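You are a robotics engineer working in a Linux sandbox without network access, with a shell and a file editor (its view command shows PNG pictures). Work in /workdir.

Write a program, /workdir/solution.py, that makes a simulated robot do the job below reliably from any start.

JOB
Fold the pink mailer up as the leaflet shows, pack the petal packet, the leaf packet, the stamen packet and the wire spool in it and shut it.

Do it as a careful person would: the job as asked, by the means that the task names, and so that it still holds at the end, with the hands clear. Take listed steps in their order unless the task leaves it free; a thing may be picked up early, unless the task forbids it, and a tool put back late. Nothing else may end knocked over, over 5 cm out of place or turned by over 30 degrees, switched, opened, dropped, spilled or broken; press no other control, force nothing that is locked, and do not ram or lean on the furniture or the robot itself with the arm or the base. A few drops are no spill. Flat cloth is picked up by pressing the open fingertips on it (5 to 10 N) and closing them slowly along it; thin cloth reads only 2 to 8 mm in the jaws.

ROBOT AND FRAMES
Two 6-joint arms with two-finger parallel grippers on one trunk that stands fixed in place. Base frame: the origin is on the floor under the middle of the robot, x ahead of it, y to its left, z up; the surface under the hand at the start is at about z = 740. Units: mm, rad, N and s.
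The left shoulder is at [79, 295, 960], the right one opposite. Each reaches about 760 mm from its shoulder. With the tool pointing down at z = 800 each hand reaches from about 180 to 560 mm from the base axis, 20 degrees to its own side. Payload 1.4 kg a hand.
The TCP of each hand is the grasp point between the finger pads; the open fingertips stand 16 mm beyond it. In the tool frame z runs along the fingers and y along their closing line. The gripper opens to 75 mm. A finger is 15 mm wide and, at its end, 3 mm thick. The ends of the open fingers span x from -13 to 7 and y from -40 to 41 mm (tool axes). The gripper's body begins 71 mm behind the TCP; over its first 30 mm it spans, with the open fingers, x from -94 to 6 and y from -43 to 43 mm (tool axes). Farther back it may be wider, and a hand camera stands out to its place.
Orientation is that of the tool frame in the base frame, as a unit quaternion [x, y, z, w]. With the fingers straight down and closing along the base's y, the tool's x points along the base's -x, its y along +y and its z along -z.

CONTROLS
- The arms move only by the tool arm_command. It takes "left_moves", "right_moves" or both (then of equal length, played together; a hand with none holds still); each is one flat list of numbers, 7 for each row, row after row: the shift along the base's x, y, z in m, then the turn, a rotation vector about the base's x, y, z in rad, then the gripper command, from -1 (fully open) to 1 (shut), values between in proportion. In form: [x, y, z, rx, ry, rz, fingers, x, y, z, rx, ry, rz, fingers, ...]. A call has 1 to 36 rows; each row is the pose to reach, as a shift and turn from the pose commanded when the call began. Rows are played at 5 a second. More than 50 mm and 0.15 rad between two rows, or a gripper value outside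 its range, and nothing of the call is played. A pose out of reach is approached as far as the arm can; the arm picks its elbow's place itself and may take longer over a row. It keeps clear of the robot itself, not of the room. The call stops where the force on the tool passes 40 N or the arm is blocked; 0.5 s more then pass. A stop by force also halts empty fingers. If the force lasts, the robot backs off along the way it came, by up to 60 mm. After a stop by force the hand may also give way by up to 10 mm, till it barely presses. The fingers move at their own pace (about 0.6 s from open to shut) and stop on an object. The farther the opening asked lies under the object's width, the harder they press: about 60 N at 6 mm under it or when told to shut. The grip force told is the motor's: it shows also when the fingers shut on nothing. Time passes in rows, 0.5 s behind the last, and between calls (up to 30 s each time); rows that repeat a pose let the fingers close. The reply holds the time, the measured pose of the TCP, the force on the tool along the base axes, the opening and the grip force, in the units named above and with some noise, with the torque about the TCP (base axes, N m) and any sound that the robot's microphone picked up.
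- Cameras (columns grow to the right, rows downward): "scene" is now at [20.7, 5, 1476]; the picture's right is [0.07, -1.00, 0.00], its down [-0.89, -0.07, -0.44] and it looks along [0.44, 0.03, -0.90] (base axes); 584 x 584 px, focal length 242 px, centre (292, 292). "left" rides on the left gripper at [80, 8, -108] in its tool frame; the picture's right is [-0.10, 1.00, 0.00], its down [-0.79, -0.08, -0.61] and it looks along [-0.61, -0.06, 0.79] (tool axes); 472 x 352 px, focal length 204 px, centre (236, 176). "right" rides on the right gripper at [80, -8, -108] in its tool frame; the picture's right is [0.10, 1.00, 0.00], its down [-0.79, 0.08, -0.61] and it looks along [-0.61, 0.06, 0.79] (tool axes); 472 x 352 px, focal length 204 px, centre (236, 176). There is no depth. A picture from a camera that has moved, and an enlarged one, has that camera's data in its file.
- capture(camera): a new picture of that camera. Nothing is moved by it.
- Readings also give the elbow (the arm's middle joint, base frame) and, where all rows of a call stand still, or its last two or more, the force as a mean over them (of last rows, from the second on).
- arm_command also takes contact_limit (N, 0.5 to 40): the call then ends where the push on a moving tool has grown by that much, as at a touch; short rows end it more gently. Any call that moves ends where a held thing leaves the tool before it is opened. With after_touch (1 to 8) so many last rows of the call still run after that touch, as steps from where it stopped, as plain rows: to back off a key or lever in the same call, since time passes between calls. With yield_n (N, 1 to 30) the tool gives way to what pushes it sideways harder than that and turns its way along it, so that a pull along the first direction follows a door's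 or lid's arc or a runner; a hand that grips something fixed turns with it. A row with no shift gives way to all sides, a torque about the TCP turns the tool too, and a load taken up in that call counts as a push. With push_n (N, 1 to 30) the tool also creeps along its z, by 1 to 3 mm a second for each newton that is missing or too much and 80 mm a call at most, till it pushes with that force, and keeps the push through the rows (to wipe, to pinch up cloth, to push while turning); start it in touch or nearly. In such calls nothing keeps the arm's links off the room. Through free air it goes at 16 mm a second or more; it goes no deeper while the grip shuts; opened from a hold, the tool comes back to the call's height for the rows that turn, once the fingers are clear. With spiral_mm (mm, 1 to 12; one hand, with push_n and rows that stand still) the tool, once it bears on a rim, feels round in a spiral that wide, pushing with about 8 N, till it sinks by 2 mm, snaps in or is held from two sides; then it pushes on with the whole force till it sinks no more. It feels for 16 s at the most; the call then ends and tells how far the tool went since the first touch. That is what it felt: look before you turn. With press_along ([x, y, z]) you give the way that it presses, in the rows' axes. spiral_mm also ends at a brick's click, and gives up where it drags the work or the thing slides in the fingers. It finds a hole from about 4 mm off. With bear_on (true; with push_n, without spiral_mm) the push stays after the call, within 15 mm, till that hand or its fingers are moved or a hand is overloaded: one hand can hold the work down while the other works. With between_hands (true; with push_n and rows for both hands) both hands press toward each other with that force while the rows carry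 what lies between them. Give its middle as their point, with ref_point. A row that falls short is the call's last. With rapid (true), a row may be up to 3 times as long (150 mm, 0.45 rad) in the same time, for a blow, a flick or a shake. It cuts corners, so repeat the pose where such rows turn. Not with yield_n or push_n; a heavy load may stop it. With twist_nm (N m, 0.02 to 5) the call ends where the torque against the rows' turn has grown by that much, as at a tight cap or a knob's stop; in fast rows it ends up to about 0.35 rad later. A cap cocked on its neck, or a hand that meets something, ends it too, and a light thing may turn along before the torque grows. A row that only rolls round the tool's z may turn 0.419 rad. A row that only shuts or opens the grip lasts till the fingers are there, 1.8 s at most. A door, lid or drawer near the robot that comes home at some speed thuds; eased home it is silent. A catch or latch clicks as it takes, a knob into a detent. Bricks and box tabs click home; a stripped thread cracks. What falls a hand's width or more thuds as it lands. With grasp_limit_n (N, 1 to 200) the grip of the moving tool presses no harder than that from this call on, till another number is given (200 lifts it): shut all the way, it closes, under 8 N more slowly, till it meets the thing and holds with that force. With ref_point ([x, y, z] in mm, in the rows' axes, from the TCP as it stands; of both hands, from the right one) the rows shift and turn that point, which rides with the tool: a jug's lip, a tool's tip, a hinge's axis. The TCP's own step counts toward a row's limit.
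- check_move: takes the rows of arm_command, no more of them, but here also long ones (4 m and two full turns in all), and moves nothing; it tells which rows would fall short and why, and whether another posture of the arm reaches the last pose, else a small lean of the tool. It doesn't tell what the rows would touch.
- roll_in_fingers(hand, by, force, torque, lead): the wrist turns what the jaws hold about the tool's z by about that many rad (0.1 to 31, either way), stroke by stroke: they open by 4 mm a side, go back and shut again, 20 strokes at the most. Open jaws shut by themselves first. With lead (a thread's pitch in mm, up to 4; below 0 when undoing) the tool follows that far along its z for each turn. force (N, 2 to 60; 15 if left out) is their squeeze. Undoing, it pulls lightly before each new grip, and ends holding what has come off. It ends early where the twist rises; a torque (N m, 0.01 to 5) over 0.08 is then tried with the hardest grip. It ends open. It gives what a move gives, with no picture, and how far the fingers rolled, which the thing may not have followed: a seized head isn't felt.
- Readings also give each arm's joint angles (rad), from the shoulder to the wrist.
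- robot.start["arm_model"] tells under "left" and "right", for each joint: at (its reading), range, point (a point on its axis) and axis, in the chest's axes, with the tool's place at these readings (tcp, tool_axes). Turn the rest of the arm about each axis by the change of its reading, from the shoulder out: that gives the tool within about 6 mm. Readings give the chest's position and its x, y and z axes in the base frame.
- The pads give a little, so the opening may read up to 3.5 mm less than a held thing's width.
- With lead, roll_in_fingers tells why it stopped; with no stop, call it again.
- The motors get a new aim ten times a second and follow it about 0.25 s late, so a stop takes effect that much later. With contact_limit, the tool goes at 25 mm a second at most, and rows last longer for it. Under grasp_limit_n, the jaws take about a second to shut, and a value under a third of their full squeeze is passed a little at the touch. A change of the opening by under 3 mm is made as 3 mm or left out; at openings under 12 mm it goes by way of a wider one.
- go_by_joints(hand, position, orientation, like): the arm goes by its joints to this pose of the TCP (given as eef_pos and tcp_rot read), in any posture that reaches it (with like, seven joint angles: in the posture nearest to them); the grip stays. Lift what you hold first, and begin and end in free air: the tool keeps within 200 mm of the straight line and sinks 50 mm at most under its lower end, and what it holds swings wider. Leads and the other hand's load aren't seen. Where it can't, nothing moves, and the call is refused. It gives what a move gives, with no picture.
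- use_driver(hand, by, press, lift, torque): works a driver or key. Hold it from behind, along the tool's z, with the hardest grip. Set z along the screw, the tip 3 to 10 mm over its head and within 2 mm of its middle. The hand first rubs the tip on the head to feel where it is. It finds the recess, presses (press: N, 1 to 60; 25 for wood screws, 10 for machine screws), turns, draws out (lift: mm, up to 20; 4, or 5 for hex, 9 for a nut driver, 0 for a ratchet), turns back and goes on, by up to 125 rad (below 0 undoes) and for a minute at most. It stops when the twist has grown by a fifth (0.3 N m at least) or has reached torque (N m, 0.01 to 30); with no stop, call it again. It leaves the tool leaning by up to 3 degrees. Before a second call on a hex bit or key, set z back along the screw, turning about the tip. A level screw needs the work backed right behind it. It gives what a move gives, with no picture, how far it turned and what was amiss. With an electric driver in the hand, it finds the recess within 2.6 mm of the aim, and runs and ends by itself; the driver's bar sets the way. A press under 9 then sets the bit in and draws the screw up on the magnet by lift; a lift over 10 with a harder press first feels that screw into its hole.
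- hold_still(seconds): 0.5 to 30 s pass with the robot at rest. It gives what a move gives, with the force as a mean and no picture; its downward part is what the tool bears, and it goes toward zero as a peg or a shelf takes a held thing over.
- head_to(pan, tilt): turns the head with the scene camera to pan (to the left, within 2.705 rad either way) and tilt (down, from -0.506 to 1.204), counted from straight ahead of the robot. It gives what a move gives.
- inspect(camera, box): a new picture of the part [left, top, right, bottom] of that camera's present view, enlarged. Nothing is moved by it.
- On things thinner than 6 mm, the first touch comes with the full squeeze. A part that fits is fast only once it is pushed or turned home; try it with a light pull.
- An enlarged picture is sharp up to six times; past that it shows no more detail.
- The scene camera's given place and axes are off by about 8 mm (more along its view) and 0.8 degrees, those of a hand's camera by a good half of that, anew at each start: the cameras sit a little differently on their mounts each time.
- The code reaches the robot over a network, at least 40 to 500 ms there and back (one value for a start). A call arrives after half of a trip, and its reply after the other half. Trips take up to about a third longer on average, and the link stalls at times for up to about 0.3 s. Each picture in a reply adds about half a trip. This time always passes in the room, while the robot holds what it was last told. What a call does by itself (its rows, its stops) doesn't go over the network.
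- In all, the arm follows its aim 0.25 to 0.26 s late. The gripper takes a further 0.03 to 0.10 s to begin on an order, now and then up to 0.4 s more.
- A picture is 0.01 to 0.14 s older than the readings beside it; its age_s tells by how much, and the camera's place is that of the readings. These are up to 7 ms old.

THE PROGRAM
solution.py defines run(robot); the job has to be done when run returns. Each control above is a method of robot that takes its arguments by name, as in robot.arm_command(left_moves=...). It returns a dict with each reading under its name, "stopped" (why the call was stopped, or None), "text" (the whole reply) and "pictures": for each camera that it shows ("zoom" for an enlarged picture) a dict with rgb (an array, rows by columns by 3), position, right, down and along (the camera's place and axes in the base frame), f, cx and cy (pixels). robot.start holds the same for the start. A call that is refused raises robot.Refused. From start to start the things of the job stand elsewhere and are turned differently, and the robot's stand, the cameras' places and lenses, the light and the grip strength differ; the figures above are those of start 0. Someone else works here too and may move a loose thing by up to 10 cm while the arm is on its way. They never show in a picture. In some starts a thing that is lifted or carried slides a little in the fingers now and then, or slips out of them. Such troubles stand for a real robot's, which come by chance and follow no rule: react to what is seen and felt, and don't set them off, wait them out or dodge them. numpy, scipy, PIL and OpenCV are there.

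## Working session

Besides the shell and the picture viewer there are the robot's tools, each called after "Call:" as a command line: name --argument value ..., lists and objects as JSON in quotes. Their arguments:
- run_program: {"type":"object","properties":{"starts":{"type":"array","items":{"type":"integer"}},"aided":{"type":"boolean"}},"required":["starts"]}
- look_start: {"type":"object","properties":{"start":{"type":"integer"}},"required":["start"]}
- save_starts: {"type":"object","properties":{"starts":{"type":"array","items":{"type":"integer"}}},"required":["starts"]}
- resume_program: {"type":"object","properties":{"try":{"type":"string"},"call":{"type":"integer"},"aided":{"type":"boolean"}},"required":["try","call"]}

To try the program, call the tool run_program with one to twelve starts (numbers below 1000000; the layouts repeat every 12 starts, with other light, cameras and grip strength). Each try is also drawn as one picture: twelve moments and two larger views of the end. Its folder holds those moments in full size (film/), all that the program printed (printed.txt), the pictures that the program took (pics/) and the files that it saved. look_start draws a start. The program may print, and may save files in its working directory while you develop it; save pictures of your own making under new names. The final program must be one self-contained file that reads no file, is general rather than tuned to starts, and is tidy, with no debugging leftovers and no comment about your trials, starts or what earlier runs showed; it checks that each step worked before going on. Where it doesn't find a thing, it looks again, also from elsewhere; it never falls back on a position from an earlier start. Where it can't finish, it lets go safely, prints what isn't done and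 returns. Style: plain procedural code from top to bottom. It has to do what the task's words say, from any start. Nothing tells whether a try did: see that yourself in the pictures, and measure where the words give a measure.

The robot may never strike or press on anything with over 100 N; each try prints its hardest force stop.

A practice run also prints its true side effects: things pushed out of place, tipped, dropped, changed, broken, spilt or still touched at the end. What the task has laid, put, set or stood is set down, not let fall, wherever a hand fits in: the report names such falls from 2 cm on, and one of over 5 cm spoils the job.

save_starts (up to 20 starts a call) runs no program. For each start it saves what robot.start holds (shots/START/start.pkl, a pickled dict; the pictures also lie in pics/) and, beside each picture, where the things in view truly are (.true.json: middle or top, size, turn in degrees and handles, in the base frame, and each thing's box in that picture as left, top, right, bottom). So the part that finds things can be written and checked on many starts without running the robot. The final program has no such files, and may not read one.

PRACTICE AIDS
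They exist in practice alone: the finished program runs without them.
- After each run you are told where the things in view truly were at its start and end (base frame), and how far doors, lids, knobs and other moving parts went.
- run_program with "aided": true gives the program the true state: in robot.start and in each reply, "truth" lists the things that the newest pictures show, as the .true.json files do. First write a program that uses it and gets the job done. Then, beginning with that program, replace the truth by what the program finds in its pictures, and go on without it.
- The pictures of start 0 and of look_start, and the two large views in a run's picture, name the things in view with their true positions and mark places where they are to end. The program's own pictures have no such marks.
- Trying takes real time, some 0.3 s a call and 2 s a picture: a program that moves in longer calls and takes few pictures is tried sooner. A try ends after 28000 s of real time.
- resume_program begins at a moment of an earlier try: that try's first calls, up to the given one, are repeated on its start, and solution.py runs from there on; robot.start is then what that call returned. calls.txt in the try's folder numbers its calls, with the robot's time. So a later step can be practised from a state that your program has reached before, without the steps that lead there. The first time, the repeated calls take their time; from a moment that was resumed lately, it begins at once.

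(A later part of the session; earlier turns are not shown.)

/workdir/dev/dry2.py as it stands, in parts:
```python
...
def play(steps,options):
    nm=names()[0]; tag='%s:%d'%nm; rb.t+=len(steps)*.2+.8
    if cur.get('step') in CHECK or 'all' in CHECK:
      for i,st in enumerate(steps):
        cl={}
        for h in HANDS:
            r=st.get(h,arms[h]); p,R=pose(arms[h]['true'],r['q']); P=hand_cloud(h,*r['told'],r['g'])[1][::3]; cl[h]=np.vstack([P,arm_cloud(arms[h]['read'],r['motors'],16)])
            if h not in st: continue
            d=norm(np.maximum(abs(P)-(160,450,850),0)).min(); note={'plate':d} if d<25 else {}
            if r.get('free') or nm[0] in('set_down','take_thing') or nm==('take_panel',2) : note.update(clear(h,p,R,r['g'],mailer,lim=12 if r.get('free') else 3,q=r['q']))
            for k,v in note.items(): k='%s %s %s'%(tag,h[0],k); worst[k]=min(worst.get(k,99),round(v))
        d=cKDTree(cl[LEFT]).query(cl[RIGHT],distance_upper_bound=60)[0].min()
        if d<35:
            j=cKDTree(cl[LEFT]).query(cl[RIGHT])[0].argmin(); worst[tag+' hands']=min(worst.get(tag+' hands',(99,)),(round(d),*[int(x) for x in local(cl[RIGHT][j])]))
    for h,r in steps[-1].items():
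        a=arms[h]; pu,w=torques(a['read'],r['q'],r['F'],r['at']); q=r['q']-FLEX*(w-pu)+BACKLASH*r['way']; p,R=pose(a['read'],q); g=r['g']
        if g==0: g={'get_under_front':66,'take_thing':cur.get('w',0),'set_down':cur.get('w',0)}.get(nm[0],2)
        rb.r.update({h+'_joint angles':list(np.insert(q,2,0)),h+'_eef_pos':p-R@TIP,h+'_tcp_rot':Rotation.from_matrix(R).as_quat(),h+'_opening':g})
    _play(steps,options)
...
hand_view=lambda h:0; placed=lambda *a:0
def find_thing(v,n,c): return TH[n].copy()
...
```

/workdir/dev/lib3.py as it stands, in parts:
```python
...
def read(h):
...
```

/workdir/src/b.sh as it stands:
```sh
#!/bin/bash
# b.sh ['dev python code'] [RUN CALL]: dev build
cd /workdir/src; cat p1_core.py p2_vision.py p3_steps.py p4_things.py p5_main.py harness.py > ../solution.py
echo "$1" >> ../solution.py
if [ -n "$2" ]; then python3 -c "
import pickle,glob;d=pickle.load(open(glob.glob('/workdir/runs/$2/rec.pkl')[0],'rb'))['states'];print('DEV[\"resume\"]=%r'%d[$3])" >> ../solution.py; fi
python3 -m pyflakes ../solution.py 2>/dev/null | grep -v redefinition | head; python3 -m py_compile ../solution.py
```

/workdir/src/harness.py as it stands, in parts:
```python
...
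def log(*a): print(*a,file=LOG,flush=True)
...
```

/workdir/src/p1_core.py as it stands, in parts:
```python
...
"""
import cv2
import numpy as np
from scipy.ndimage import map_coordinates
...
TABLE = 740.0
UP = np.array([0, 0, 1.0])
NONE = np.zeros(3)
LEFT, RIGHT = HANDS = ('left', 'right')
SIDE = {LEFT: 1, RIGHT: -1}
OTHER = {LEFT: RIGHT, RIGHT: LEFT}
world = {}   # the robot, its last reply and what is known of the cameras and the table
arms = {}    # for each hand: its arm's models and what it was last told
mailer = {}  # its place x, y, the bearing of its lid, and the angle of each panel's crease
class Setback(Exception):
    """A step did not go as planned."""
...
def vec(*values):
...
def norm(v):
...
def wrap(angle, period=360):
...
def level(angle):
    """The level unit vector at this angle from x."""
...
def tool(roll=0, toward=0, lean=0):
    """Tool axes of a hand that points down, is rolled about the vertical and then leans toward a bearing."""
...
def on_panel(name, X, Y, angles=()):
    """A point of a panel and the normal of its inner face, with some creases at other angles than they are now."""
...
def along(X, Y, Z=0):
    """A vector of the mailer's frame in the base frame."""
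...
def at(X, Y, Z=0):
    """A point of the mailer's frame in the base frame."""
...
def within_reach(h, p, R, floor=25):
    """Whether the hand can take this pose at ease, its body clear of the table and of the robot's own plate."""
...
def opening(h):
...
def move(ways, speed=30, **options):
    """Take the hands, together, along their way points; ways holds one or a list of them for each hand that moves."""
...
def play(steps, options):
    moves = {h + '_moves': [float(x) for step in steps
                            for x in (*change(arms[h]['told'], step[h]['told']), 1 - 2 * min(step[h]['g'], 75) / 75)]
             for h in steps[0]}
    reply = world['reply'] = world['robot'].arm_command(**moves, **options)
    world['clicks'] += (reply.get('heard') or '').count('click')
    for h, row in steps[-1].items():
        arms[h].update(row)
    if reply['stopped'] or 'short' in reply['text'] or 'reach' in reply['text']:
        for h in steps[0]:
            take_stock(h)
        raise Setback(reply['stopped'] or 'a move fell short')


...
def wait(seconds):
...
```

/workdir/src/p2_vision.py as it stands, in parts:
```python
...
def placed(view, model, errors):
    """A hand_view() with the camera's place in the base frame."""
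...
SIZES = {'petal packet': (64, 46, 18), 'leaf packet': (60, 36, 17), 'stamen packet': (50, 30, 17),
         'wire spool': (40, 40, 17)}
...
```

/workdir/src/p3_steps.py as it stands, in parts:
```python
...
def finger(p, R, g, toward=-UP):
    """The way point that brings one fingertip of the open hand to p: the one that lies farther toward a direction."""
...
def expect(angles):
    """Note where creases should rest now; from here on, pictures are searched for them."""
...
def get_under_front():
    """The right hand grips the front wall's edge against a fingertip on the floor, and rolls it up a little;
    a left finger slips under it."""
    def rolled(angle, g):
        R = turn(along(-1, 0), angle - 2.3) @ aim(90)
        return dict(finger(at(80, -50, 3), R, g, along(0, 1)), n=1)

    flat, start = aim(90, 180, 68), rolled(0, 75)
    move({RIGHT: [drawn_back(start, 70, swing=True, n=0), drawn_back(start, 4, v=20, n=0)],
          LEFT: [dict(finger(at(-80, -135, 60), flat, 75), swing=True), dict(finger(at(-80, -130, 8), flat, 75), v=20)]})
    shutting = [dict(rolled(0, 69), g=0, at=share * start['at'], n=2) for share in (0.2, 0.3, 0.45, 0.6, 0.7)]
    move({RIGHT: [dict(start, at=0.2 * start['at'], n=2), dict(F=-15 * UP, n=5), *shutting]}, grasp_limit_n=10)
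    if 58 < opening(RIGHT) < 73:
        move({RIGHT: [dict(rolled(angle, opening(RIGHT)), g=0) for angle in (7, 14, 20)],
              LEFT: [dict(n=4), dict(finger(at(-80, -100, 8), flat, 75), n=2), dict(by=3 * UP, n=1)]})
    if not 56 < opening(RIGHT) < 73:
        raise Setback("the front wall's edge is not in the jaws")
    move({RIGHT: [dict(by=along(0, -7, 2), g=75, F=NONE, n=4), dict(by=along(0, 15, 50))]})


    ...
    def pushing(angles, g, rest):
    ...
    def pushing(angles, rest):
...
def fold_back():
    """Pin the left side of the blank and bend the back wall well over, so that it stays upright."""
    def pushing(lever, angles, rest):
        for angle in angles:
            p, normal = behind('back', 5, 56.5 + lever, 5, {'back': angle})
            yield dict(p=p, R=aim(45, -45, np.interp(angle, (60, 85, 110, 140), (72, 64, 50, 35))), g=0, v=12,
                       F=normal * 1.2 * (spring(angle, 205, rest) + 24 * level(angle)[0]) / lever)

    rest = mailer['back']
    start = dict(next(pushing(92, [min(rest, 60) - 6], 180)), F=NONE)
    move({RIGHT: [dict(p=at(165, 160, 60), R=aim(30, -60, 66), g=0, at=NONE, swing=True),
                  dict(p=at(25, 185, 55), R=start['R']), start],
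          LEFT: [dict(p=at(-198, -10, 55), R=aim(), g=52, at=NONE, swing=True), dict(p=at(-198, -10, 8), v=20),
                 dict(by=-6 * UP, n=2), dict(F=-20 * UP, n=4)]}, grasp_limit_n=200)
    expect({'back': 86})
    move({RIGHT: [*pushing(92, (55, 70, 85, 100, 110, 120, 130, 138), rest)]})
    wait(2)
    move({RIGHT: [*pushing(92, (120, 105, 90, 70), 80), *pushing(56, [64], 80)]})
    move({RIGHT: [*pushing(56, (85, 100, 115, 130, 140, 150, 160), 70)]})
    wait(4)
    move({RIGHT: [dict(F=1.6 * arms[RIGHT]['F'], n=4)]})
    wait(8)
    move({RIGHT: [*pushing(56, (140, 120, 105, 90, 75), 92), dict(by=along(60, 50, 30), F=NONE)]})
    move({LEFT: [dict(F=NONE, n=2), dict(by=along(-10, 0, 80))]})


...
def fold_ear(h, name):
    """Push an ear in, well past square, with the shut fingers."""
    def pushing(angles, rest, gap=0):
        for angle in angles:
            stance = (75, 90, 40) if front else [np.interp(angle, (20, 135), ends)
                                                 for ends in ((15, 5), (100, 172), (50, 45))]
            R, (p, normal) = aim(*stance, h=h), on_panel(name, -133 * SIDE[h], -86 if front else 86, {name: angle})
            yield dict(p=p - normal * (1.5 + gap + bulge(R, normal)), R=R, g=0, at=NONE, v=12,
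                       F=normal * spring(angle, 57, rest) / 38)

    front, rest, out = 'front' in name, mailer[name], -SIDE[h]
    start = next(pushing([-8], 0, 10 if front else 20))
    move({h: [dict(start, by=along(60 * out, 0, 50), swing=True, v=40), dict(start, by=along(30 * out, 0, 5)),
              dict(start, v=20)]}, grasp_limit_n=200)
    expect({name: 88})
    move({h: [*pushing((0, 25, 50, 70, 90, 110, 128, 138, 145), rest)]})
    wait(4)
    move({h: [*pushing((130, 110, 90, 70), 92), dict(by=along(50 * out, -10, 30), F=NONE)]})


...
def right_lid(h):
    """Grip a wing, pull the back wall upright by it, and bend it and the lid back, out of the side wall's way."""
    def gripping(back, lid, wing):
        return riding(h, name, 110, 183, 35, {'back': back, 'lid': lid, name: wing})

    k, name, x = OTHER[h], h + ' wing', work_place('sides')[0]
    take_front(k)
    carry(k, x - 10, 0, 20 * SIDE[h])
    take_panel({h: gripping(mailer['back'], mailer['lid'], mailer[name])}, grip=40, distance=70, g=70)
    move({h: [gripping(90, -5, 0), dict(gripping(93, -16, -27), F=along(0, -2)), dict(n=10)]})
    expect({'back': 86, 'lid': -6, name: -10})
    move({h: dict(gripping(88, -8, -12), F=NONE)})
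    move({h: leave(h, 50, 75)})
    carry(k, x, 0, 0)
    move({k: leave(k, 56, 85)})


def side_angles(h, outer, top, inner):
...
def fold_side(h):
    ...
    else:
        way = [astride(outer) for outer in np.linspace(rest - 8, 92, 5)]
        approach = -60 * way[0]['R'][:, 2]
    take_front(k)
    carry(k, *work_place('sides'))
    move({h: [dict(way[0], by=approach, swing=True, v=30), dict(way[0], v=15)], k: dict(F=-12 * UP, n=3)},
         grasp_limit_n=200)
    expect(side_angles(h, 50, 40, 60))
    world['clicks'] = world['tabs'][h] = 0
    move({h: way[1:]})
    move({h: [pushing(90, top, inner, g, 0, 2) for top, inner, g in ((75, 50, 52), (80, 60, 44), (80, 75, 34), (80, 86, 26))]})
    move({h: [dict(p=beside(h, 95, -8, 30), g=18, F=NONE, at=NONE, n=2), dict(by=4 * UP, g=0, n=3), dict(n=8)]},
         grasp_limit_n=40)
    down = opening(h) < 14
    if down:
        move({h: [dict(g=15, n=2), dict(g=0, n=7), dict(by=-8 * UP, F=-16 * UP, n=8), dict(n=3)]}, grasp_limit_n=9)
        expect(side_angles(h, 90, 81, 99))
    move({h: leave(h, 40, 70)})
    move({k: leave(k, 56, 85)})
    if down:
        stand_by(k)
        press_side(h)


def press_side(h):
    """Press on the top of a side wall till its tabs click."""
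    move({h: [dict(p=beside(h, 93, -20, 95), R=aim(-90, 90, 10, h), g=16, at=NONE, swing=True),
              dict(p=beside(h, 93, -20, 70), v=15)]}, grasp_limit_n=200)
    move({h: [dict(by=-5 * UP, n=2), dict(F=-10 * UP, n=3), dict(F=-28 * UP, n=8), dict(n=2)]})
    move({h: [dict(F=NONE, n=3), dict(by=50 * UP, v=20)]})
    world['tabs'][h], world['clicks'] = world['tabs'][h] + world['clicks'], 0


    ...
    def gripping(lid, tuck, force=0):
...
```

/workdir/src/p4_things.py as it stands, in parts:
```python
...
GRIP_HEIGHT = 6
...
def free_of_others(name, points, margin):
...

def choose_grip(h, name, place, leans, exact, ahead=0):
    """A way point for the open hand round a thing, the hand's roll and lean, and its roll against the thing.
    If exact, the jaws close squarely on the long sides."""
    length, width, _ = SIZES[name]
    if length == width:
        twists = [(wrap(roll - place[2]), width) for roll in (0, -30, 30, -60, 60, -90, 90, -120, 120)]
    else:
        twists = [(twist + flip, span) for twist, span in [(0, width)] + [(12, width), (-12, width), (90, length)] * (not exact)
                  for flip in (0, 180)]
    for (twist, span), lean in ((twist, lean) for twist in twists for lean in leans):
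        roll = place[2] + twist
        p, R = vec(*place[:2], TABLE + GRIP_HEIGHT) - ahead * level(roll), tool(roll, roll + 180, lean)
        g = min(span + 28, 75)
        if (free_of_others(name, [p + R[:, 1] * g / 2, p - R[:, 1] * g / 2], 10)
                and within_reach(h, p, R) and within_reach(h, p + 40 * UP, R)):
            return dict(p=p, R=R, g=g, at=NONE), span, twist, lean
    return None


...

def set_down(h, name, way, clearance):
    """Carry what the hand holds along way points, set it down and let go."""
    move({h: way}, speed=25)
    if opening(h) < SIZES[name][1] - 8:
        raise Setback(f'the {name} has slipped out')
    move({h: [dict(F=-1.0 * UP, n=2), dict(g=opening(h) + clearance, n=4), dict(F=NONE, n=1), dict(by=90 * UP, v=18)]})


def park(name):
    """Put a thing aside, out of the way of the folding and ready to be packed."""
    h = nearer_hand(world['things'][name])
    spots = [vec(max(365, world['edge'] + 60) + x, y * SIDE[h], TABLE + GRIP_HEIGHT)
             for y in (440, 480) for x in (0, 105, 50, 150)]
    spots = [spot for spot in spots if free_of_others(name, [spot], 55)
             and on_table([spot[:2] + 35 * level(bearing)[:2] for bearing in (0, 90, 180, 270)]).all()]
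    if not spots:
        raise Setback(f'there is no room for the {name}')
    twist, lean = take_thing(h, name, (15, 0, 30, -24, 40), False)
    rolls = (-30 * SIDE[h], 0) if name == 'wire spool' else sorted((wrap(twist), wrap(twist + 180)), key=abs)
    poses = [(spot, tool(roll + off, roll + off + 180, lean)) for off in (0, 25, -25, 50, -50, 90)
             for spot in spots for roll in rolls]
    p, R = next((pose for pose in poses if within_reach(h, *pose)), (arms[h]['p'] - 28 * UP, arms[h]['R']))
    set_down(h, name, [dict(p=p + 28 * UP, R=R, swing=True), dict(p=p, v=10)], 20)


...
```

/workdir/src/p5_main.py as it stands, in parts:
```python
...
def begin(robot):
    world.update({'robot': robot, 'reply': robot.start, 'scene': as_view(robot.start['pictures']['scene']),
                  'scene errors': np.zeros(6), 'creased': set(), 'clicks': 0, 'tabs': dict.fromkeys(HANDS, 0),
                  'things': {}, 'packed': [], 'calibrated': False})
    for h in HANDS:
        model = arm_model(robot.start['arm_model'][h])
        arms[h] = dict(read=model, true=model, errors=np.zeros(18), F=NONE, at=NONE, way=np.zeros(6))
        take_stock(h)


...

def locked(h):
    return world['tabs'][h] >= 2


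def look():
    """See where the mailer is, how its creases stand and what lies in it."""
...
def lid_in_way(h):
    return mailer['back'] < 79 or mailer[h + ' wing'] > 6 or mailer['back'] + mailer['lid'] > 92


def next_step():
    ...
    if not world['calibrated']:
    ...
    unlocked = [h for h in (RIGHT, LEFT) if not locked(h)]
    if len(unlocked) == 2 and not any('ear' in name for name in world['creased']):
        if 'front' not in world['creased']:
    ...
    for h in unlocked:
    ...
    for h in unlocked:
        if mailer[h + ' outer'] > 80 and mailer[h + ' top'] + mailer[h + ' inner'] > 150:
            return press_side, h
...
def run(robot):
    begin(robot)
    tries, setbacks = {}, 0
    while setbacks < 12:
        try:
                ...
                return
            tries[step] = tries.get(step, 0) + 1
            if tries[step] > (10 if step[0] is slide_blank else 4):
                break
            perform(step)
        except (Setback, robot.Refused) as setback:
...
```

```bash
cd /workdir/src; python3 - <<'E'
def sub(f,a,b):
    s=open(f).read(); assert s.count(a)==1,(f,a,s.count(a)); open(f,'w').write(s.replace(a,b))
def cut(f,a,b,new):
    s=open(f).read(); i=s.index(a); j=s.index(b,i); open(f,'w').write(s[:i]+new+s[j:])
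cut('p3_steps.py',"    shutting = [dict(rolled(0, 69)","    move({RIGHT: [dict(by=along(0, -7, 2), g=75",'''    move({RIGHT: [dict(start, at=0.2 * start['at'], n=2), dict(F=-15 * UP, n=5),
                  dict(rolled(0, 70), at=0.2 * start['at'], g=65, F=along(0, 2.5, -15), n=4)]}, grasp_limit_n=200)
    move({RIGHT: [dict(rolled(angle, 66), g=g) for angle, g in ((6, 62), (12, 62), (18, 59), (20, 59), (20, 56))],
          LEFT: [dict(n=3), dict(finger(at(-80, -100, 8), flat, 75), n=2), dict(by=3 * UP, n=1)]})
    if world['reply']['right_finger_force'] < 2:
        raise Setback("the front wall's edge has slipped out of the jaws")
''')
sub('p3_steps.py','''    move({RIGHT: [*pushing(56, (85, 100, 115, 130, 140, 150, 160), 70)]})
    wait(4)
    move({RIGHT: [dict(F=1.6 * arms[RIGHT]['F'], n=4)]})
    wait(8)
''','''    move({RIGHT: [*pushing(56, (85, 100, 115, 130, 140, 151), 70)]})
    wait(8)
''')
sub('p3_steps.py',"    expect({'back': 86})\n","    expect({'back': 86, 'left back ear': -8, 'right back ear': -8})\n")
sub('p3_steps.py',"start = next(pushing([-8], 0, 10 if front else 20))","start = next(pushing([min(rest, 0) - 8], 0, 10 if front else 20))")
sub('p3_steps.py','''    move({h: [gripping(90, -5, 0), dict(gripping(93, -16, -27), F=along(0, -2)), dict(n=10)]})
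    expect({'back': 86, 'lid': -6, name: -10})
    move({h: dict(gripping(88, -8, -12), F=NONE)})
''','''    peak = gripping(93, -10, -27)
    crease = (on_panel('lid', -87 * SIDE[h], 119.5, {'back': 93})[0] - peak['p']) @ peak['R']
    move({h: [gripping(85, -3, 0), dict(peak, F=along(0, -3.2), at=crease), dict(n=10)],
          k: [dict(n=2), dict(F=along(0, 2.5, -10), n=5)]})
    expect({'back': 86, 'lid': -3, name: -10})
    move({h: dict(gripping(87, -4, -12), F=NONE), k: dict(F=-8 * UP, n=2)})
''')
sub('p3_steps.py',"    world['clicks'] = world['tabs'][h] = 0\n","    world['listening'] = h\n")
sub('p3_steps.py','''        move({h: [dict(g=15, n=2), dict(g=0, n=7), dict(by=-8 * UP, F=-16 * UP, n=8), dict(n=3)]}, grasp_limit_n=9)
        expect(side_angles(h, 90, 81, 99))
''','''        expect(side_angles(h, 90, 75, 105))
        move({h: [dict(g=15, n=2), dict(g=0, n=7), dict(by=-4 * UP, F=-9 * UP, n=6), dict(n=2)]}, grasp_limit_n=9)
''')
sub('p3_steps.py','''    """Press on the top of a side wall till its tabs click."""
''','''    """Press on the top of a side wall till its tabs click."""
    world['listening'] = h
''')
sub('p3_steps.py','''    move({h: [dict(by=-5 * UP, n=2), dict(F=-10 * UP, n=3), dict(F=-28 * UP, n=8), dict(n=2)]})
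    move({h: [dict(F=NONE, n=3), dict(by=50 * UP, v=20)]})
    world['tabs'][h], world['clicks'] = world['tabs'][h] + world['clicks'], 0
''','''    move({h: [dict(by=-5 * UP, n=2), dict(F=-10 * UP, n=3)]})
    for force in (16, 21, 25, 29):
        if not locked(h):
            move({h: [dict(F=-force * UP, n=3), dict(n=1)]})
    move({h: [dict(F=NONE, n=3), dict(by=50 * UP, v=20)]})
''')
sub('p3_steps.py','''def press_side(h):''','''def locked(h):
    return world['clicks'][h] >= 2


def press_side(h):''')
sub('p5_main.py','''def locked(h):
    return world['tabs'][h] >= 2


''','')
sub('p5_main.py',"""'creased': set(), 'clicks': 0, 'tabs': dict.fromkeys(HANDS, 0),
                  'things': {},""","""'creased': set(), 'clicks': Counter(), 'listening': None,
                  'tries': Counter(), 'things': {},""")
sub('p1_core.py',"import cv2\n","from collections import Counter\n\nimport cv2\n")
sub('p1_core.py',"world['clicks'] += (reply","world['clicks'][world['listening']] += (reply")
sub('p5_main.py',"if mailer[h + ' outer'] > 80 and mailer[h + ' top'] + mailer[h + ' inner'] > 150:","if mailer[h + ' outer'] > 78:")
sub('p5_main.py','''    return mailer['back'] < 79 or mailer[h + ' wing'] > 6 or mailer['back'] + mailer['lid'] > 92
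''','''    righted = locked(OTHER[h]) or world['tries']['right_lid', h]
    return not righted or mailer['back'] < 78 or mailer[h + ' wing'] > 6 or mailer['back'] + mailer['lid'] > 93
''')
sub('p5_main.py',"if len(unlocked) == 2 and not any('ear' in name for name in world['creased']):","if 'right front ear' not in world['creased']:")
sub('p5_main.py',"    tries, setbacks = {}, 0\n","    setbacks = 0\n")
sub('p5_main.py','''            tries[step] = tries.get(step, 0) + 1
            if tries[step] > (10 if step[0] is slide_blank else 4):
                break
''','''            task = step[0].__name__, *step[1:]
            world['tries'][task] += 1
            if world['tries'][task] > (10 if step[0] is slide_blank else 5):
                break
            world['listening'] = None
''')
# things
cut('p4_things.py','def choose_grip','def set_down','''def round_thing(place, twist, span, lean, ahead):
    """The way point of the open hand round a thing, rolled by `twist` against it."""
    roll = place[2] + twist
    return dict(p=vec(*place[:2], TABLE + GRIP_HEIGHT) - ahead * level(roll), R=tool(roll, roll + 180, lean),
                g=min(span + 28, 75), at=NONE)


def choose_grip(h, name, place, leans, exact, ahead=0):
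    """The last arguments of round_thing() for a grip that the hand can take, or None.
    If exact, the jaws close squarely on the long sides."""
    length, width, _ = SIZES[name]
    if length == width:
        twists = [(wrap(roll - place[2]), width) for roll in (0, -30, 30, -60, 60, -90, 90, -120, 120)]
    else:
        twists = [(0, width)] + [(12, width), (-12, width), (90, length)] * (not exact)
        twists = [(twist + flip, span) for twist, span in twists for flip in (0, 180)]
    for grip in ((*twist, lean, ahead) for twist in twists for lean in leans):
        p, R, g, _ = round_thing(place, *grip).values()
        if (free_of_others(name, [p + R[:, 1] * g / 2, p - R[:, 1] * g / 2], 10)
                and within_reach(h, p, R) and within_reach(h, p + 40 * UP, R)):
            return grip
    return None


def take_thing(h, name, *manner):
    """Hover over a thing till the hand's camera shows it at rest, grip it and lift it a little."""
    place = world['things'][name]
    for _ in range(4):
        grip = choose_grip(h, name, place, *manner)
        if grip is None:
            break
        move({h: [dict(round_thing(place, *grip), by=40 * UP, swing=True), dict(n=1)]}, speed=40)
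        before = place
        place = find_thing(placed(hand_view(h), arms[h]['true'], arms[h]['errors']), name, arms[h]['colours'])
        if place is None:
            break
        place[2] = before[2] + wrap(place[2] - before[2], 180) * (name != 'wire spool')
        if norm(place - before) < 16:
            point = round_thing(place, *grip)
            move({h: [dict(point, by=28 * UP, n=2), dict(point, v=12)]})
            move({h: dict(g=0, n=7)}, grasp_limit_n=12)
            if not -7 < opening(h) - grip[1] < 6:
                break
            move({h: dict(by=28 * UP, v=14)})
            return grip
    raise Setback(f'the {name} could not be gripped')


''')
sub('p4_things.py',"twist, lean = take_thing(","twist, _, lean, _ = take_thing(")
E
cd ..; sed -i "s/^    for h,r in steps\[-1\].items():/    world['clicks'][world['listening']]+=2*(nm[0]=='press_side'); rb.r['right_finger_force']=9\n&/" dev/dry2.py; sed -n '/^_cg=/,$p' dev/dry2.py
```

```text
_cg=choose_grip
def choose_grip(*a):
    r=_cg(*a)
    if r: cur.update(w=r[1],grip=r[1:])
    return r
def perform(step):
    n=cur['step']=step[0].__name__; t0=time.time(); step[0](*step[1:]); note=''
    if n=='press_side' or n=='fold_side': world['tabs'][step[1]]=2
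    if n=='fold_back': mailer['left wing']=12
    if n=='pack': del TH[step[1]]
    if n=='park':
        a=arms[nearer_hand(TH[step[1]])]; TH[step[1]]=vec(*a['p'][:2],np.degrees(np.arctan2(-a['R'][0,1],a['R'][1,1]))-cur['grip'][1]); note=(np.round(cur['grip']),TH[step[1]].round())
    stand_by(); print(n,*[a for a in step[1:] if isinstance(a,str)],'t=%.0f n=%d'%(rb.t,rb.n),*note,worst or ''); worst.clear()
import time
if __name__=='__main__': run(rb)
```

```bash
cd /workdir; sed -i "s/cur.update(w=r\[1\],grip=r\[1:\])/cur.update(w=r[1],grip=(r[1],r[0],r[2]))/; /world\['tabs'\]/d" dev/dry2.py; python3 dev/dry2.py 8 fold_ears right_lid 2>&1 | cut -c1-330 | grep -E "\{|Setback|Not|Error|The|line"; src/b.sh "DEV['zoom']=('shut_lid','fold_wings','set_down')"
```

```text
fold_ears right t=247 n=69 {'l UNREACH take_panel:2': (6, 0, 0), 'fold_ear:15 hands': (26, 5, -21, 110)}
fold_ears left t=298 n=82 {'fold_ear:15 hands': (26, 20, -20, 107)}
The mailer is folded, packed and shut.
```

Call:
run_program --starts '[1,8,9,7]' --aided true

```text
start 1: the program ran to its end; ended at 445 s after 242 calls; force stops 0; side effects: none; picture: runs/045_start1/film.png
truly, at the start (base frame, mm): pink mailer middle [392.0, 17.0, 741.0], turned -173.0 degrees; petal packet middle [461.0, 209.0, 749.0], turned -44.0 degrees; pink mailer inside top [392.0, 13.0, 743.0], turned -173.0 degrees; leaf packet middle [343.0, 247.0, 748.0], turned 144.0 degrees; stamen packet middle [327.0, -395.0, 748.0], turned -92.0 degrees; wire spool middle [249.0, -177.0, 748.0], turned -5.0 degrees; pink mailer lid middle [412.0, -157.0, 741.0], turned to -0.0 degrees (shut 90.0, open 0.0); pink mailer tuck flap middle [422.0, -239.0, 741.0], turned to -0.0 degrees (shut 90.0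, open 0.0); pink mailer right lid wing middle [303.0, -170.0, 741.0], turned to 0.0 degrees (shut 90.0, open 0.0); pink mailer back wall middle [402.0, -71.0, 741.0], turned to -0.0 degrees (shut 90.0, open 0.0); pink mailer right back ear middle [283.0, -83.0, 741.0], turned to 0.0 degrees (shut 90.0, open 0.0); pink mailer left lid wing middle [522.0, -144.0, 741.0], turned to 0.0 degrees (shut 90.0, open 0.0); pink mailer right front ear middle [263.0, 89.0, 741.0], turned to -0.0 degrees (shut 90.0, open 0.0); pink mailer front wall middle [382.0, 104.0, 741.0], turned to 0.0 degrees (shut 90.0, open 0.0); pink mailer left back ear middle [521.0, -55.0, 741.0], turned to 0.0 degrees (shut 90.0, open 0.0); pink mailer right outer wall middle [263.0, 2.0, 741.0], turned to -0.0 degrees (shut 90.0, open 0.0)
truly, at the end (base frame, mm): pink mailer middle [407.0, 42.0, 742.0], turned -149.0 degrees; petal packet middle [488.0, 446.0, 749.0], turned -1.0 degrees; pink mailer inside top [409.0, 39.0, 743.0], turned -149.0 degrees; leaf packet middle [381.0, 446.0, 748.0], turned 179.0 degrees; stamen packet middle [357.0, -434.0, 748.0], turned 178.0 degrees; wire spool middle [469.0, -438.0, 748.0], turned 50.0 degrees; pink mailer right lid wing middle [404.0, -164.0, 742.0], turned to 1.0 degrees (shut 90.0, open 0.0); pink mailer left front ear middle [464.0, 179.0, 745.0], turned to 0.2 degrees (shut 90.0, open 0.0); pink mailer front wall middle [361.0, 117.0, 745.0], turned to 6.2 degrees (shut 90.0, open 0.0); pink mailer right back ear middle [349.0, -94.0, 742.0], turned to 1.0 degrees (shut 90.0, open 0.0); pink mailer tuck flap middle [541.0, -177.0, 742.0], turned to 0.0 degrees (shut 90.0, open 0.0); pink mailer lid middle [498.0, -107.0, 742.0], turned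 to 0.5 degrees (shut 90.0, open 0.0); pink mailer left outer wall middle [518.0, 110.0, 742.0], turned to 0.0 degrees (shut 90.0, open 0.0); pink mailer left wall top middle [547.0, 128.0, 742.0], turned to 0.0 degrees (shut 90.0, open 0.0); pink mailer right inner wall middle [237.0, -61.0, 742.0], turned to -0.1 degrees (shut 90.0, open 0.0); pink mailer left inner wall middle [577.0, 146.0, 742.0], turned to 0.0 degrees (shut 90.0, open 0.0)
truly, parts that move: pink mailer lid turns from 90 (shut) to 0 (open) degrees: -0 at the start, -0 to 0.6 on the way, 0.5 at the end; pink mailer tuck flap turns from 90 (shut) to 0 (open) degrees: -0 at the start, -0 to -0 on the way, 0 at the end; pink mailer right lid wing turns from 90 (shut) to 0 (open) degrees: 0 at the start, 0 to 1.4 on the way, 1 at the end; pink mailer back wall turns from 90 (shut) to 0 (open) degrees: -0 at the start, -0.8 to 0.4 on the way, -0.8 at the end; pink mailer right back ear turns from 90 (shut) to 0 (open) degrees: 0 at the start, 0 to 1.4 on the way, 1 at the end; pink mailer left lid wing turns from 90 (shut) to 0 (open) degrees: 0 at the start, 0 to 0.1 on the way, 0.1 at the end; pink mailer right front ear turns from 90 (shut) to 0 (open) degrees: -0 at the start, -0 to 1.2 on the way, 0.7 at the end; pink mailer front wall turns from 90 (shut) to 0 (open) degrees: 0 at the start, 0 to 25.9 on the way, 6.2 at the end
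Setback: the front wall's edge has slipped out of the jaws
Setback: stopped in row 7 (right hand): the held thing left the tool; the commanded pose is now the measured one
Not done

start 8: the program ran to its end; ended at 751 s after 305 calls; force stops 1, the hardest at 40 N; side effects: none; picture: runs/045_start8/film.png
truly, at the start (base frame, mm): pink mailer middle [336.0, -20.0, 741.0], turned -173.0 degrees; petal packet middle [299.0, 227.0, 749.0], turned -92.0 degrees; pink mailer inside top [337.0, -24.0, 743.0], turned -173.0 degrees; leaf packet middle [505.0, 178.0, 748.0], turned -134.0 degrees; stamen packet middle [447.0, -442.0, 748.0], turned -155.0 degrees; wire spool middle [223.0, -444.0, 748.0], turned 158.0 degrees; pink mailer lid middle [357.0, -193.0, 741.0], turned to -0.0 degrees (shut 90.0, open 0.0); pink mailer tuck flap middle [367.0, -275.0, 741.0], turned to -0.0 degrees (shut 90.0, open 0.0); pink mailer right lid wing middle [248.0, -207.0, 741.0], turned to 0.0 degrees (shut 90.0, open 0.0); pink mailer back wall middle [347.0, -108.0, 741.0], turned to -0.0 degrees (shut 90.0, open 0.0); pink mailer right back ear middle [227.0, -121.0, 741.0], turned to 0.0 degrees (shut 90.0, open 0.0); pink mailer right front ear middle [207.0, 52.0, 741.0], turned to -0.0 degrees (shut 90.0, open 0.0); pink mailer front wall middle [326.0, 67.0, 741.0], turned to 0.0 degrees (shut 90.0, open 0.0); pink mailer left lid wing middle [467.0, -180.0, 741.0], turned to 0.0 degrees (shut 90.0, open 0.0); pink mailer right outer wall middle [207.0, -36.0, 741.0], turned to -0.0 degrees (shut 90.0, open 0.0); pink mailer right wall top middle [172.0, -40.0, 741.0], turned to -0.0 degrees (shut 90.0, open 0.0)
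truly, at the end (base frame, mm): pink mailer middle [406.0, 7.0, 741.0], turned -90.0 degrees; petal packet middle [359.0, 448.0, 749.0], turned -179.0 degrees; pink mailer inside top [410.0, 7.0, 743.0], turned -90.0 degrees; leaf packet middle [462.0, 453.0, 748.0], turned -179.0 degrees; stamen packet middle [447.0, -442.0, 748.0], turned -155.0 degrees; wire spool middle [223.0, -444.0, 748.0], turned 158.0 degrees; pink mailer left inner wall middle [405.0, 206.0, 742.0], turned to 0.1 degrees (shut 90.0, open 0.0); pink mailer right wall top middle [407.0, -131.0, 794.0], turned to 31.7 degrees (shut 90.0, open 0.0); pink mailer left wall top middle [405.0, 172.0, 742.0], turned to -0.1 degrees (shut 90.0, open 0.0); pink mailer right inner wall middle [407.0, -103.0, 810.0], turned to 73.0 degrees (shut 90.0, open 0.0); pink mailer right lid wing middle [486.0, -102.0, 858.0], turned to -10.1 degrees (shut 90.0, open 0.0); pink mailer left lid wing middle [480.0, 118.0, 858.0], turned to 0.3 degrees (shut 90.0, open 0.0); pink mailer right outer wall middle [407.0, -111.0, 766.0], turned to 51.2 degrees (shut 90.0, open 0.0); pink mailer right front ear middle [370.0, -89.0, 775.0], turned to 87.8 degrees (shut 90.0, open 0.0); pink mailer left outer wall middle [405.0, 137.0, 742.0], turned to 0.2 degrees (shut 90.0, open 0.0); pink mailer left front ear middle [369.0, 102.0, 775.0], turned to 89.9 degrees (shut 90.0, open 0.0)
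truly, parts that move: pink mailer lid turns from 90 (shut) to 0 (open) degrees: -0 at the start, -8 to 4.5 on the way, -0.8 at the end; pink mailer tuck flap turns from 90 (shut) to 0 (open) degrees: -0 at the start, -1.1 to 0.4 on the way, -0.8 at the end; pink mailer right lid wing turns from 90 (shut) to 0 (open) degrees: 0 at the start, -25.7 to 17 on the way, -10.1 at the end; pink mailer back wall turns from 90 (shut) to 0 (open) degrees: -0 at the start, -0 to 144.9 on the way, 81.4 at the end; pink mailer right back ear turns from 90 (shut) to 0 (open) degrees: 0 at the start, -19.6 to 129.6 on the way, 79.9 at the end; pink mailer right front ear turns from 90 (shut) to 0 (open) degrees: -0 at the start, -4.5 to 152 on the way, 87.8 at the end; pink mailer front wall turns from 90 (shut) to 0 (open) degrees: 0 at the start, 0 to 137 on the way, 80.3 at the end; pink mailer left lid wing turns from 90 (shut) to 0 (open) degrees: 0 at the start, 0 to 0.4 on the way, 0.3 at the end
Setback: stopped in row 14 (right hand): the force on the tool passed its limit at 40 N (the readings are from after the stop); the commanded pose is now the measured one
Not done

start 9: the program ran to its end; ended at 1090 s after 411 calls; force stops 0; side effects: none; picture: runs/045_start9/film.png
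truly, at the start (base frame, mm): pink mailer middle [390.0, -11.0, 741.0], turned -133.0 degrees; petal packet middle [468.0, 311.0, 749.0], turned 5.0 degrees; pink mailer inside top [393.0, -13.0, 743.0], turned -133.0 degrees; leaf packet middle [357.0, 245.0, 748.0], turned 74.0 degrees; stamen packet middle [286.0, -356.0, 748.0], turned 32.0 degrees; wire spool middle [362.0, -353.0, 748.0], turned 48.0 degrees; pink mailer front wall middle [325.0, 49.0, 741.0], turned to 0.0 degrees (shut 90.0, open 0.0); pink mailer right wall top middle [278.0, -132.0, 741.0], turned to 0.0 degrees (shut 90.0, open 0.0); pink mailer right outer wall middle [302.0, -106.0, 741.0], turned to -0.0 degrees (shut 90.0, open 0.0); pink mailer right inner wall middle [255.0, -157.0, 741.0], turned to 0.0 degrees (shut 90.0, open 0.0); pink mailer left front ear middle [407.0, 136.0, 741.0], turned to -0.0 degrees (shut 90.0, open 0.0); pink mailer right back ear middle [372.0, -158.0, 741.0], turned to 0.0 degrees (shut 90.0, open 0.0); pink mailer right front ear middle [245.0, -40.0, 741.0], turned to -0.0 degrees (shut 90.0, open 0.0); pink mailer left outer wall middle [478.0, 85.0, 741.0], turned to -0.0 degrees (shut 90.0, open 0.0); pink mailer right lid wing middle [443.0, -210.0, 741.0], turned to 0.0 degrees (shut 90.0, open 0.0); pink mailer left wall top middle [502.0, 110.0, 741.0], turned to 0.0 degrees (shut 90.0, open 0.0)
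truly, at the end (base frame, mm): pink mailer middle [400.0, 0.0, 741.0], turned -90.0 degrees; petal packet middle [360.0, 441.0, 749.0], turned -1.0 degrees; pink mailer inside top [404.0, 0.0, 743.0], turned -90.0 degrees; leaf packet middle [462.0, 445.0, 748.0], turned 1.0 degrees; stamen packet middle [363.0, -439.0, 748.0], turned 1.0 degrees; wire spool middle [471.0, -439.0, 748.0], turned 78.0 degrees; pink mailer left inner wall middle [398.0, 199.0, 742.0], turned to 0.4 degrees (shut 90.0, open 0.0); pink mailer right wall top middle [400.0, -138.0, 795.0], turned to 35.6 degrees (shut 90.0, open 0.0); pink mailer left wall top middle [399.0, 165.0, 742.0], turned to -0.3 degrees (shut 90.0, open 0.0); pink mailer right inner wall middle [400.0, -108.0, 808.0], turned to 73.9 degrees (shut 90.0, open 0.0); pink mailer left lid wing middle [472.0, 110.0, 859.0], turned to 0.0 degrees (shut 90.0, open 0.0); pink mailer right lid wing middle [478.0, -110.0, 858.0], turned to -10.3 degrees (shut 90.0, open 0.0); pink mailer right outer wall middle [400.0, -118.0, 766.0], turned to 51.9 degrees (shut 90.0, open 0.0); pink mailer left outer wall middle [399.0, 130.0, 742.0], turned to 0.3 degrees (shut 90.0, open 0.0); pink mailer right front ear middle [362.0, -95.0, 776.0], turned to 90.6 degrees (shut 90.0, open 0.0); pink mailer left front ear middle [361.0, 96.0, 776.0], turned to 87.1 degrees (shut 90.0, open 0.0)
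truly, parts that move: pink mailer front wall turns from 90 (shut) to 0 (open) degrees: 0 at the start, 0 to 132.7 on the way, 77.9 at the end; pink mailer right wall top turns from 90 (shut) to 0 (open) degrees: 0 at the start, 0 to 70.9 on the way, 35.6 at the end; pink mailer right outer wall turns from 90 (shut) to 0 (open) degrees: -0 at the start, -0 to 90.5 on the way, 51.9 at the end; pink mailer right inner wall turns from 90 (shut) to 0 (open) degrees: 0 at the start, 0 to 122.8 on the way, 73.9 at the end; pink mailer left front ear turns from 90 (shut) to 0 (open) degrees: -0 at the start, -0 to 151.6 on the way, 87.1 at the end; pink mailer right back ear turns from 90 (shut) to 0 (open) degrees: 0 at the start, -20.6 to 140.8 on the way, 80.6 at the end; pink mailer right front ear turns from 90 (shut) to 0 (open) degrees: -0 at the start, -0 to 156.9 on the way, 90.6 at the end; pink mailer left outer wall turns from 90 (shut) to 0 (open) degrees: -0 at the start, -0.4 to 6.5 on the way, 0.3 at the end
Setback: stopped in row 7 (right hand): the held thing left the tool; the commanded pose is now the measured one
Not done

start 7: the program ran to its end; ended at 978 s after 379 calls; force stops 0; side effects: none; picture: runs/045_start7/film.png
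truly, at the start (base frame, mm): pink mailer middle [469.0, -69.0, 741.0], turned -126.0 degrees; petal packet middle [461.0, 170.0, 749.0], turned 114.0 degrees; pink mailer inside top [472.0, -71.0, 743.0], turned -126.0 degrees; leaf packet middle [555.0, 212.0, 748.0], turned -96.0 degrees; stamen packet middle [414.0, -343.0, 748.0], turned 97.0 degrees; wire spool middle [666.0, -404.0, 748.0], turned 68.0 degrees; pink mailer front wall middle [398.0, -17.0, 741.0], turned to 0.0 degrees (shut 90.0, open 0.0); pink mailer left front ear middle [470.0, 79.0, 741.0], turned to -0.0 degrees (shut 90.0, open 0.0); pink mailer right front ear middle [328.0, -114.0, 741.0], turned to -0.0 degrees (shut 90.0, open 0.0); pink mailer left outer wall middle [546.0, 36.0, 741.0], turned to -0.0 degrees (shut 90.0, open 0.0); pink mailer left wall top middle [567.0, 64.0, 741.0], turned to 0.0 degrees (shut 90.0, open 0.0); pink mailer left inner wall middle [587.0, 92.0, 741.0], turned to 0.0 degrees (shut 90.0, open 0.0); pink mailer right outer wall middle [391.0, -173.0, 741.0], turned to -0.0 degrees (shut 90.0, open 0.0); pink mailer right inner wall middle [350.0, -229.0, 741.0], turned to 0.0 degrees (shut 90.0, open 0.0); pink mailer right wall top middle [371.0, -201.0, 741.0], turned to 0.0 degrees (shut 90.0, open 0.0); pink mailer left back ear middle [610.0, -24.0, 741.0], turned to 0.0 degrees (shut 90.0, open 0.0)
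truly, at the end (base frame, mm): pink mailer middle [418.0, 8.0, 741.0], turned -90.0 degrees; petal packet middle [477.0, 452.0, 749.0], turned -180.0 degrees; pink mailer inside top [422.0, 8.0, 743.0], turned -90.0 degrees; leaf packet middle [370.0, 448.0, 748.0], turned -180.0 degrees; stamen packet middle [475.0, -436.0, 748.0], turned 0.0 degrees; wire spool middle [373.0, -432.0, 748.0], turned 99.0 degrees; pink mailer left inner wall middle [418.0, 207.0, 742.0], turned to 0.2 degrees (shut 90.0, open 0.0); pink mailer right wall top middle [419.0, -129.0, 795.0], turned to 34.0 degrees (shut 90.0, open 0.0); pink mailer left wall top middle [418.0, 173.0, 742.0], turned to -0.1 degrees (shut 90.0, open 0.0); pink mailer right inner wall middle [419.0, -101.0, 808.0], turned to 74.2 degrees (shut 90.0, open 0.0); pink mailer left lid wing middle [492.0, 118.0, 859.0], turned to 0.2 degrees (shut 90.0, open 0.0); pink mailer right lid wing middle [497.0, -102.0, 858.0], turned to -10.2 degrees (shut 90.0, open 0.0); pink mailer right outer wall middle [419.0, -110.0, 766.0], turned to 51.9 degrees (shut 90.0, open 0.0); pink mailer left outer wall middle [418.0, 138.0, 742.0], turned to 0.4 degrees (shut 90.0, open 0.0); pink mailer left front ear middle [379.0, 105.0, 776.0], turned to 85.6 degrees (shut 90.0, open 0.0); pink mailer right front ear middle [380.0, -87.0, 776.0], turned to 89.1 degrees (shut 90.0, open 0.0)
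truly, parts that move: pink mailer front wall turns from 90 (shut) to 0 (open) degrees: 0 at the start, 0 to 131.5 on the way, 77.1 at the end; pink mailer left front ear turns from 90 (shut) to 0 (open) degrees: -0 at the start, -0 to 148.7 on the way, 85.6 at the end; pink mailer right front ear turns from 90 (shut) to 0 (open) degrees: -0 at the start, -0 to 153.2 on the way, 89.1 at the end; pink mailer left outer wall turns from 90 (shut) to 0 (open) degrees: -0 at the start, -0.4 to 7.2 on the way, 0.4 at the end; pink mailer left wall top turns from 90 (shut) to 0 (open) degrees: 0 at the start, -0.3 to 0 on the way, -0.1 at the end; pink mailer left inner wall turns from 90 (shut) to 0 (open) degrees: 0 at the start, 0 to 0.4 on the way, 0.2 at the end; pink mailer right outer wall turns from 90 (shut) to 0 (open) degrees: -0 at the start, -0 to 90.5 on the way, 51.9 at the end; pink mailer right inner wall turns from 90 (shut) to 0 (open) degrees: 0 at the start, 0 to 123.3 on the way, 74.2 at the end
Setback: the front wall's edge has slipped out of the jaws
Not done
```

```bash
cd /workdir; cat > dev/s.sh <<'E'
#!/bin/bash
# s.sh RUN starts...: one line per start: the steps taken
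r=$1; shift
for s in "$@"; do echo -n "== $s: "; grep -E "^STEP|^SETBACK|heard|CRASH|^END" /workdir/runs/${r}_start$s/log.txt | sed -E 's/^STEP (slide_blank).*/slide/; s/^STEP //; s/ packet//; s/fold_/f_/; s/SETBACK (.{0,60}).*/[!\1]/; s/  NOTE ([0-9]+) \[.heard: (.*).\]/<\2>/' | tr '\n' ';' | cut -c1-1100; echo; done
E
chmod +x dev/s.sh; dev/s.sh 045 1 8 9 7
```

```text
== 1: calibrate;park stamen;park leaf;park petal;park wire spool;slide;f_front;slide;f_front;f_front;slide;f_front;[!the front wall's edge has slipped out of the jaws];slide;f_front;[!stopped in row 7 (right hand): the held thing left the tool;];slide;END t=445 RW=1 K=-1 Rbe=1 Rfe=1 F=6 x=396 y=40 b=-58 pe(471,445,9,-1) le(364,443,8,-1) st(354,-437,8,-2) wi(466,-439,8,50);

== 8: calibrate;park petal;park leaf;slide;f_front;[!stopped in row 14 (right hand): the force on the tool passed];f_front;raise_back;f_back;f_ears right;f_ears left;right_lid right;raise_side right;f_side right;f_side right;f_side right;f_side right;right_lid right;f_side right;END t=751 lid=-1 tuck=-1 RW=-10 K=81 Rbe=80 Rfe=88 F=80 RO=51 RS=32 Lfe=90 Lbe=83 RI=73 x=401 y=1 b=-1 pe(363,443,9,1) le(466,446,8,1) st(433,-449,8,25) wi(209,-446,8,-22);

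== 9: calibrate;park stamen;park wire spool;park petal;park leaf;slide;f_front;f_front;slide;f_front;f_front;[!stopped in row 7 (right hand): the held thing left the tool;];slide;f_front;raise_back;f_back;f_ears right;f_ears left;right_lid right;raise_side right;f_side right;f_side right;f_side right;f_side right;f_side right;END t=1090 F=78 RS=36 RO=52 RI=74 Lfe=87 Rbe=81 Rfe=91 RW=-10 Lbe=82 K=82 tuck=-1 x=401 pe(362,441,9,-1) le(464,445,8,1) st(363,-439,8,1) wi(471,-439,8,78);

== 7: calibrate;park wire spool;park stamen;park leaf;park petal;slide;slide;f_front;[!the front wall's edge has slipped out of the jaws];slide;f_front;raise_back;f_back;f_ears right;f_ears left;right_lid right;raise_side right;f_side right;f_side right;f_side right;f_side right;f_side right;END t=977 F=77 Lfe=86 Rfe=89 RO=52 RI=74 RS=34 Lbe=82 Rbe=80 RW=-10 K=82 tuck=-1 x=408 y=3 pe(470,447,9,0) le(363,444,8,0) st(461,-441,8,0) wi(359,-436,8,-81);
```

```bash
cd /workdir; for s in 1 9 7 8; do echo == $s; grep -E "get_under_front:1[0-9]|fold_front:13|pin_floor:4" runs/045_start$s/log.txt | head -9 | cut -c1-140; done
```

```text
== 1
  #155 get_under_front:10 r(77,-89,3) e(-3,-4,2) g66 f15 | 
  #156 get_under_front:12 r(76,-86,15) e(-4,-4,2) g58 f15 l(-77,-87,45) e(3,-1,-1) g74 f3 | F=19 x=406 y=32
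  #157 get_under_front:16 r(82,-74,62) e(2,-1,-3) g75 f2 | F=7 x=410 y=27
  #159 pin_floor:4 r(-5,28,8) e(-5,2,7) g0 f21 | F=12
  #160 fold_front:13 l(-63,-34,96) e(-3,7,11) g74 f3 | F=4
  #173 get_under_front:10 r(78,-88,3) e(-2,-3,2) g67 f15 | 
  #174 get_under_front:12 r(76,-84,14) e(-4,-3,1) g60 f15 l(-79,-86,45) e(1,-1,-1) g75 f4 | F=22 x=402 y=35
  #175 get_under_front:16 r(82,-74,62) e(2,-1,-3) g75 f3 | F=9 y=31
  #177 pin_floor:4 r(-4,26,8) e(-4,-0,7) g0 f22 | F=13
== 9
  #150 get_under_front:10 r(79,-91,3) e(-1,-6,2) g66 f16 | y=35
  #151 get_under_front:12 r(77,-88,14) e(-3,-6,1) g60 f15 l(-79,-87,46) e(1,-1,-0) g75 f3 | F=19 y=32
  #152 get_under_front:16 r(81,-73,61) e(1,1,-4) g75 f3 | F=7 x=397 y=26 tilt=2
  #154 pin_floor:4 r(-3,27,7) e(-3,1,6) g0 f21 | F=13 tilt=0
  #155 fold_front:13 l(-62,-36,91) e(-2,5,6) g75 f4 | F=5
  #163 get_under_front:10 r(79,-90,3) e(-1,-5,1) g66 f17 | y=28
  #164 get_under_front:12 r(76,-85,14) e(-4,-3,1) g59 f15 l(-78,-86,45) e(2,-0,-1) g75 f5 | F=23 x=401 y=22
  #165 get_under_front:16 r(81,-72,61) e(1,2,-4) g75 f2 | F=10 x=403 y=18
  #167 pin_floor:4 r(-5,25,8) e(-5,-1,7) g0 f21 | F=14
== 7
  #162 get_under_front:10 r(81,-89,3) e(1,-4,2) g65 f16 | 
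  #163 get_under_front:12 r(81,-87,14) e(1,-6,1) g56 f14 l(-79,-87,43) e(1,-1,-3) g75 f5 | F=10 x=435 y=30
  #182 get_under_front:10 r(81,-89,3) e(1,-4,2) g66 f16 | 
  #183 get_under_front:12 r(81,-86,14) e(1,-5,1) g59 f15 l(-77,-86,45) e(3,0,-1) g75 f4 | F=21
  #184 get_under_front:16 r(82,-75,62) e(2,-2,-3) g75 f2 | F=9 x=442 y=27
  #186 pin_floor:4 r(-4,26,7) e(-4,0,6) g0 f20 | F=13
  #187 fold_front:13 l(-64,-45,79) e(-4,-3,-5) g75 f7 | F=76 x=444 y=25
== 8
  #114 get_under_front:10 r(77,-89,4) e(-3,-4,2) g67 f14 | 
  #115 get_under_front:12 r(76,-88,15) e(-4,-6,2) g58 f16 l(-73,-89,42) e(7,-3,-4) g75 f3 | F=20 x=402 y=30
  #116 get_under_front:16 r(81,-75,63) e(1,-2,-2) g75 f2 | F=7 x=404 y=28 tilt=2
  #118 pin_floor:4 r(-1,28,9) e(-1,2,8) g0 f23 | F=12 tilt=0
  #119 fold_front:13 l(-58,-42,83) e(2,-1,-1) g75 f6 | F=84
  #135 pin_floor:4 r(-2,24,9) e(-2,-2,8) g0 f22 | 
```

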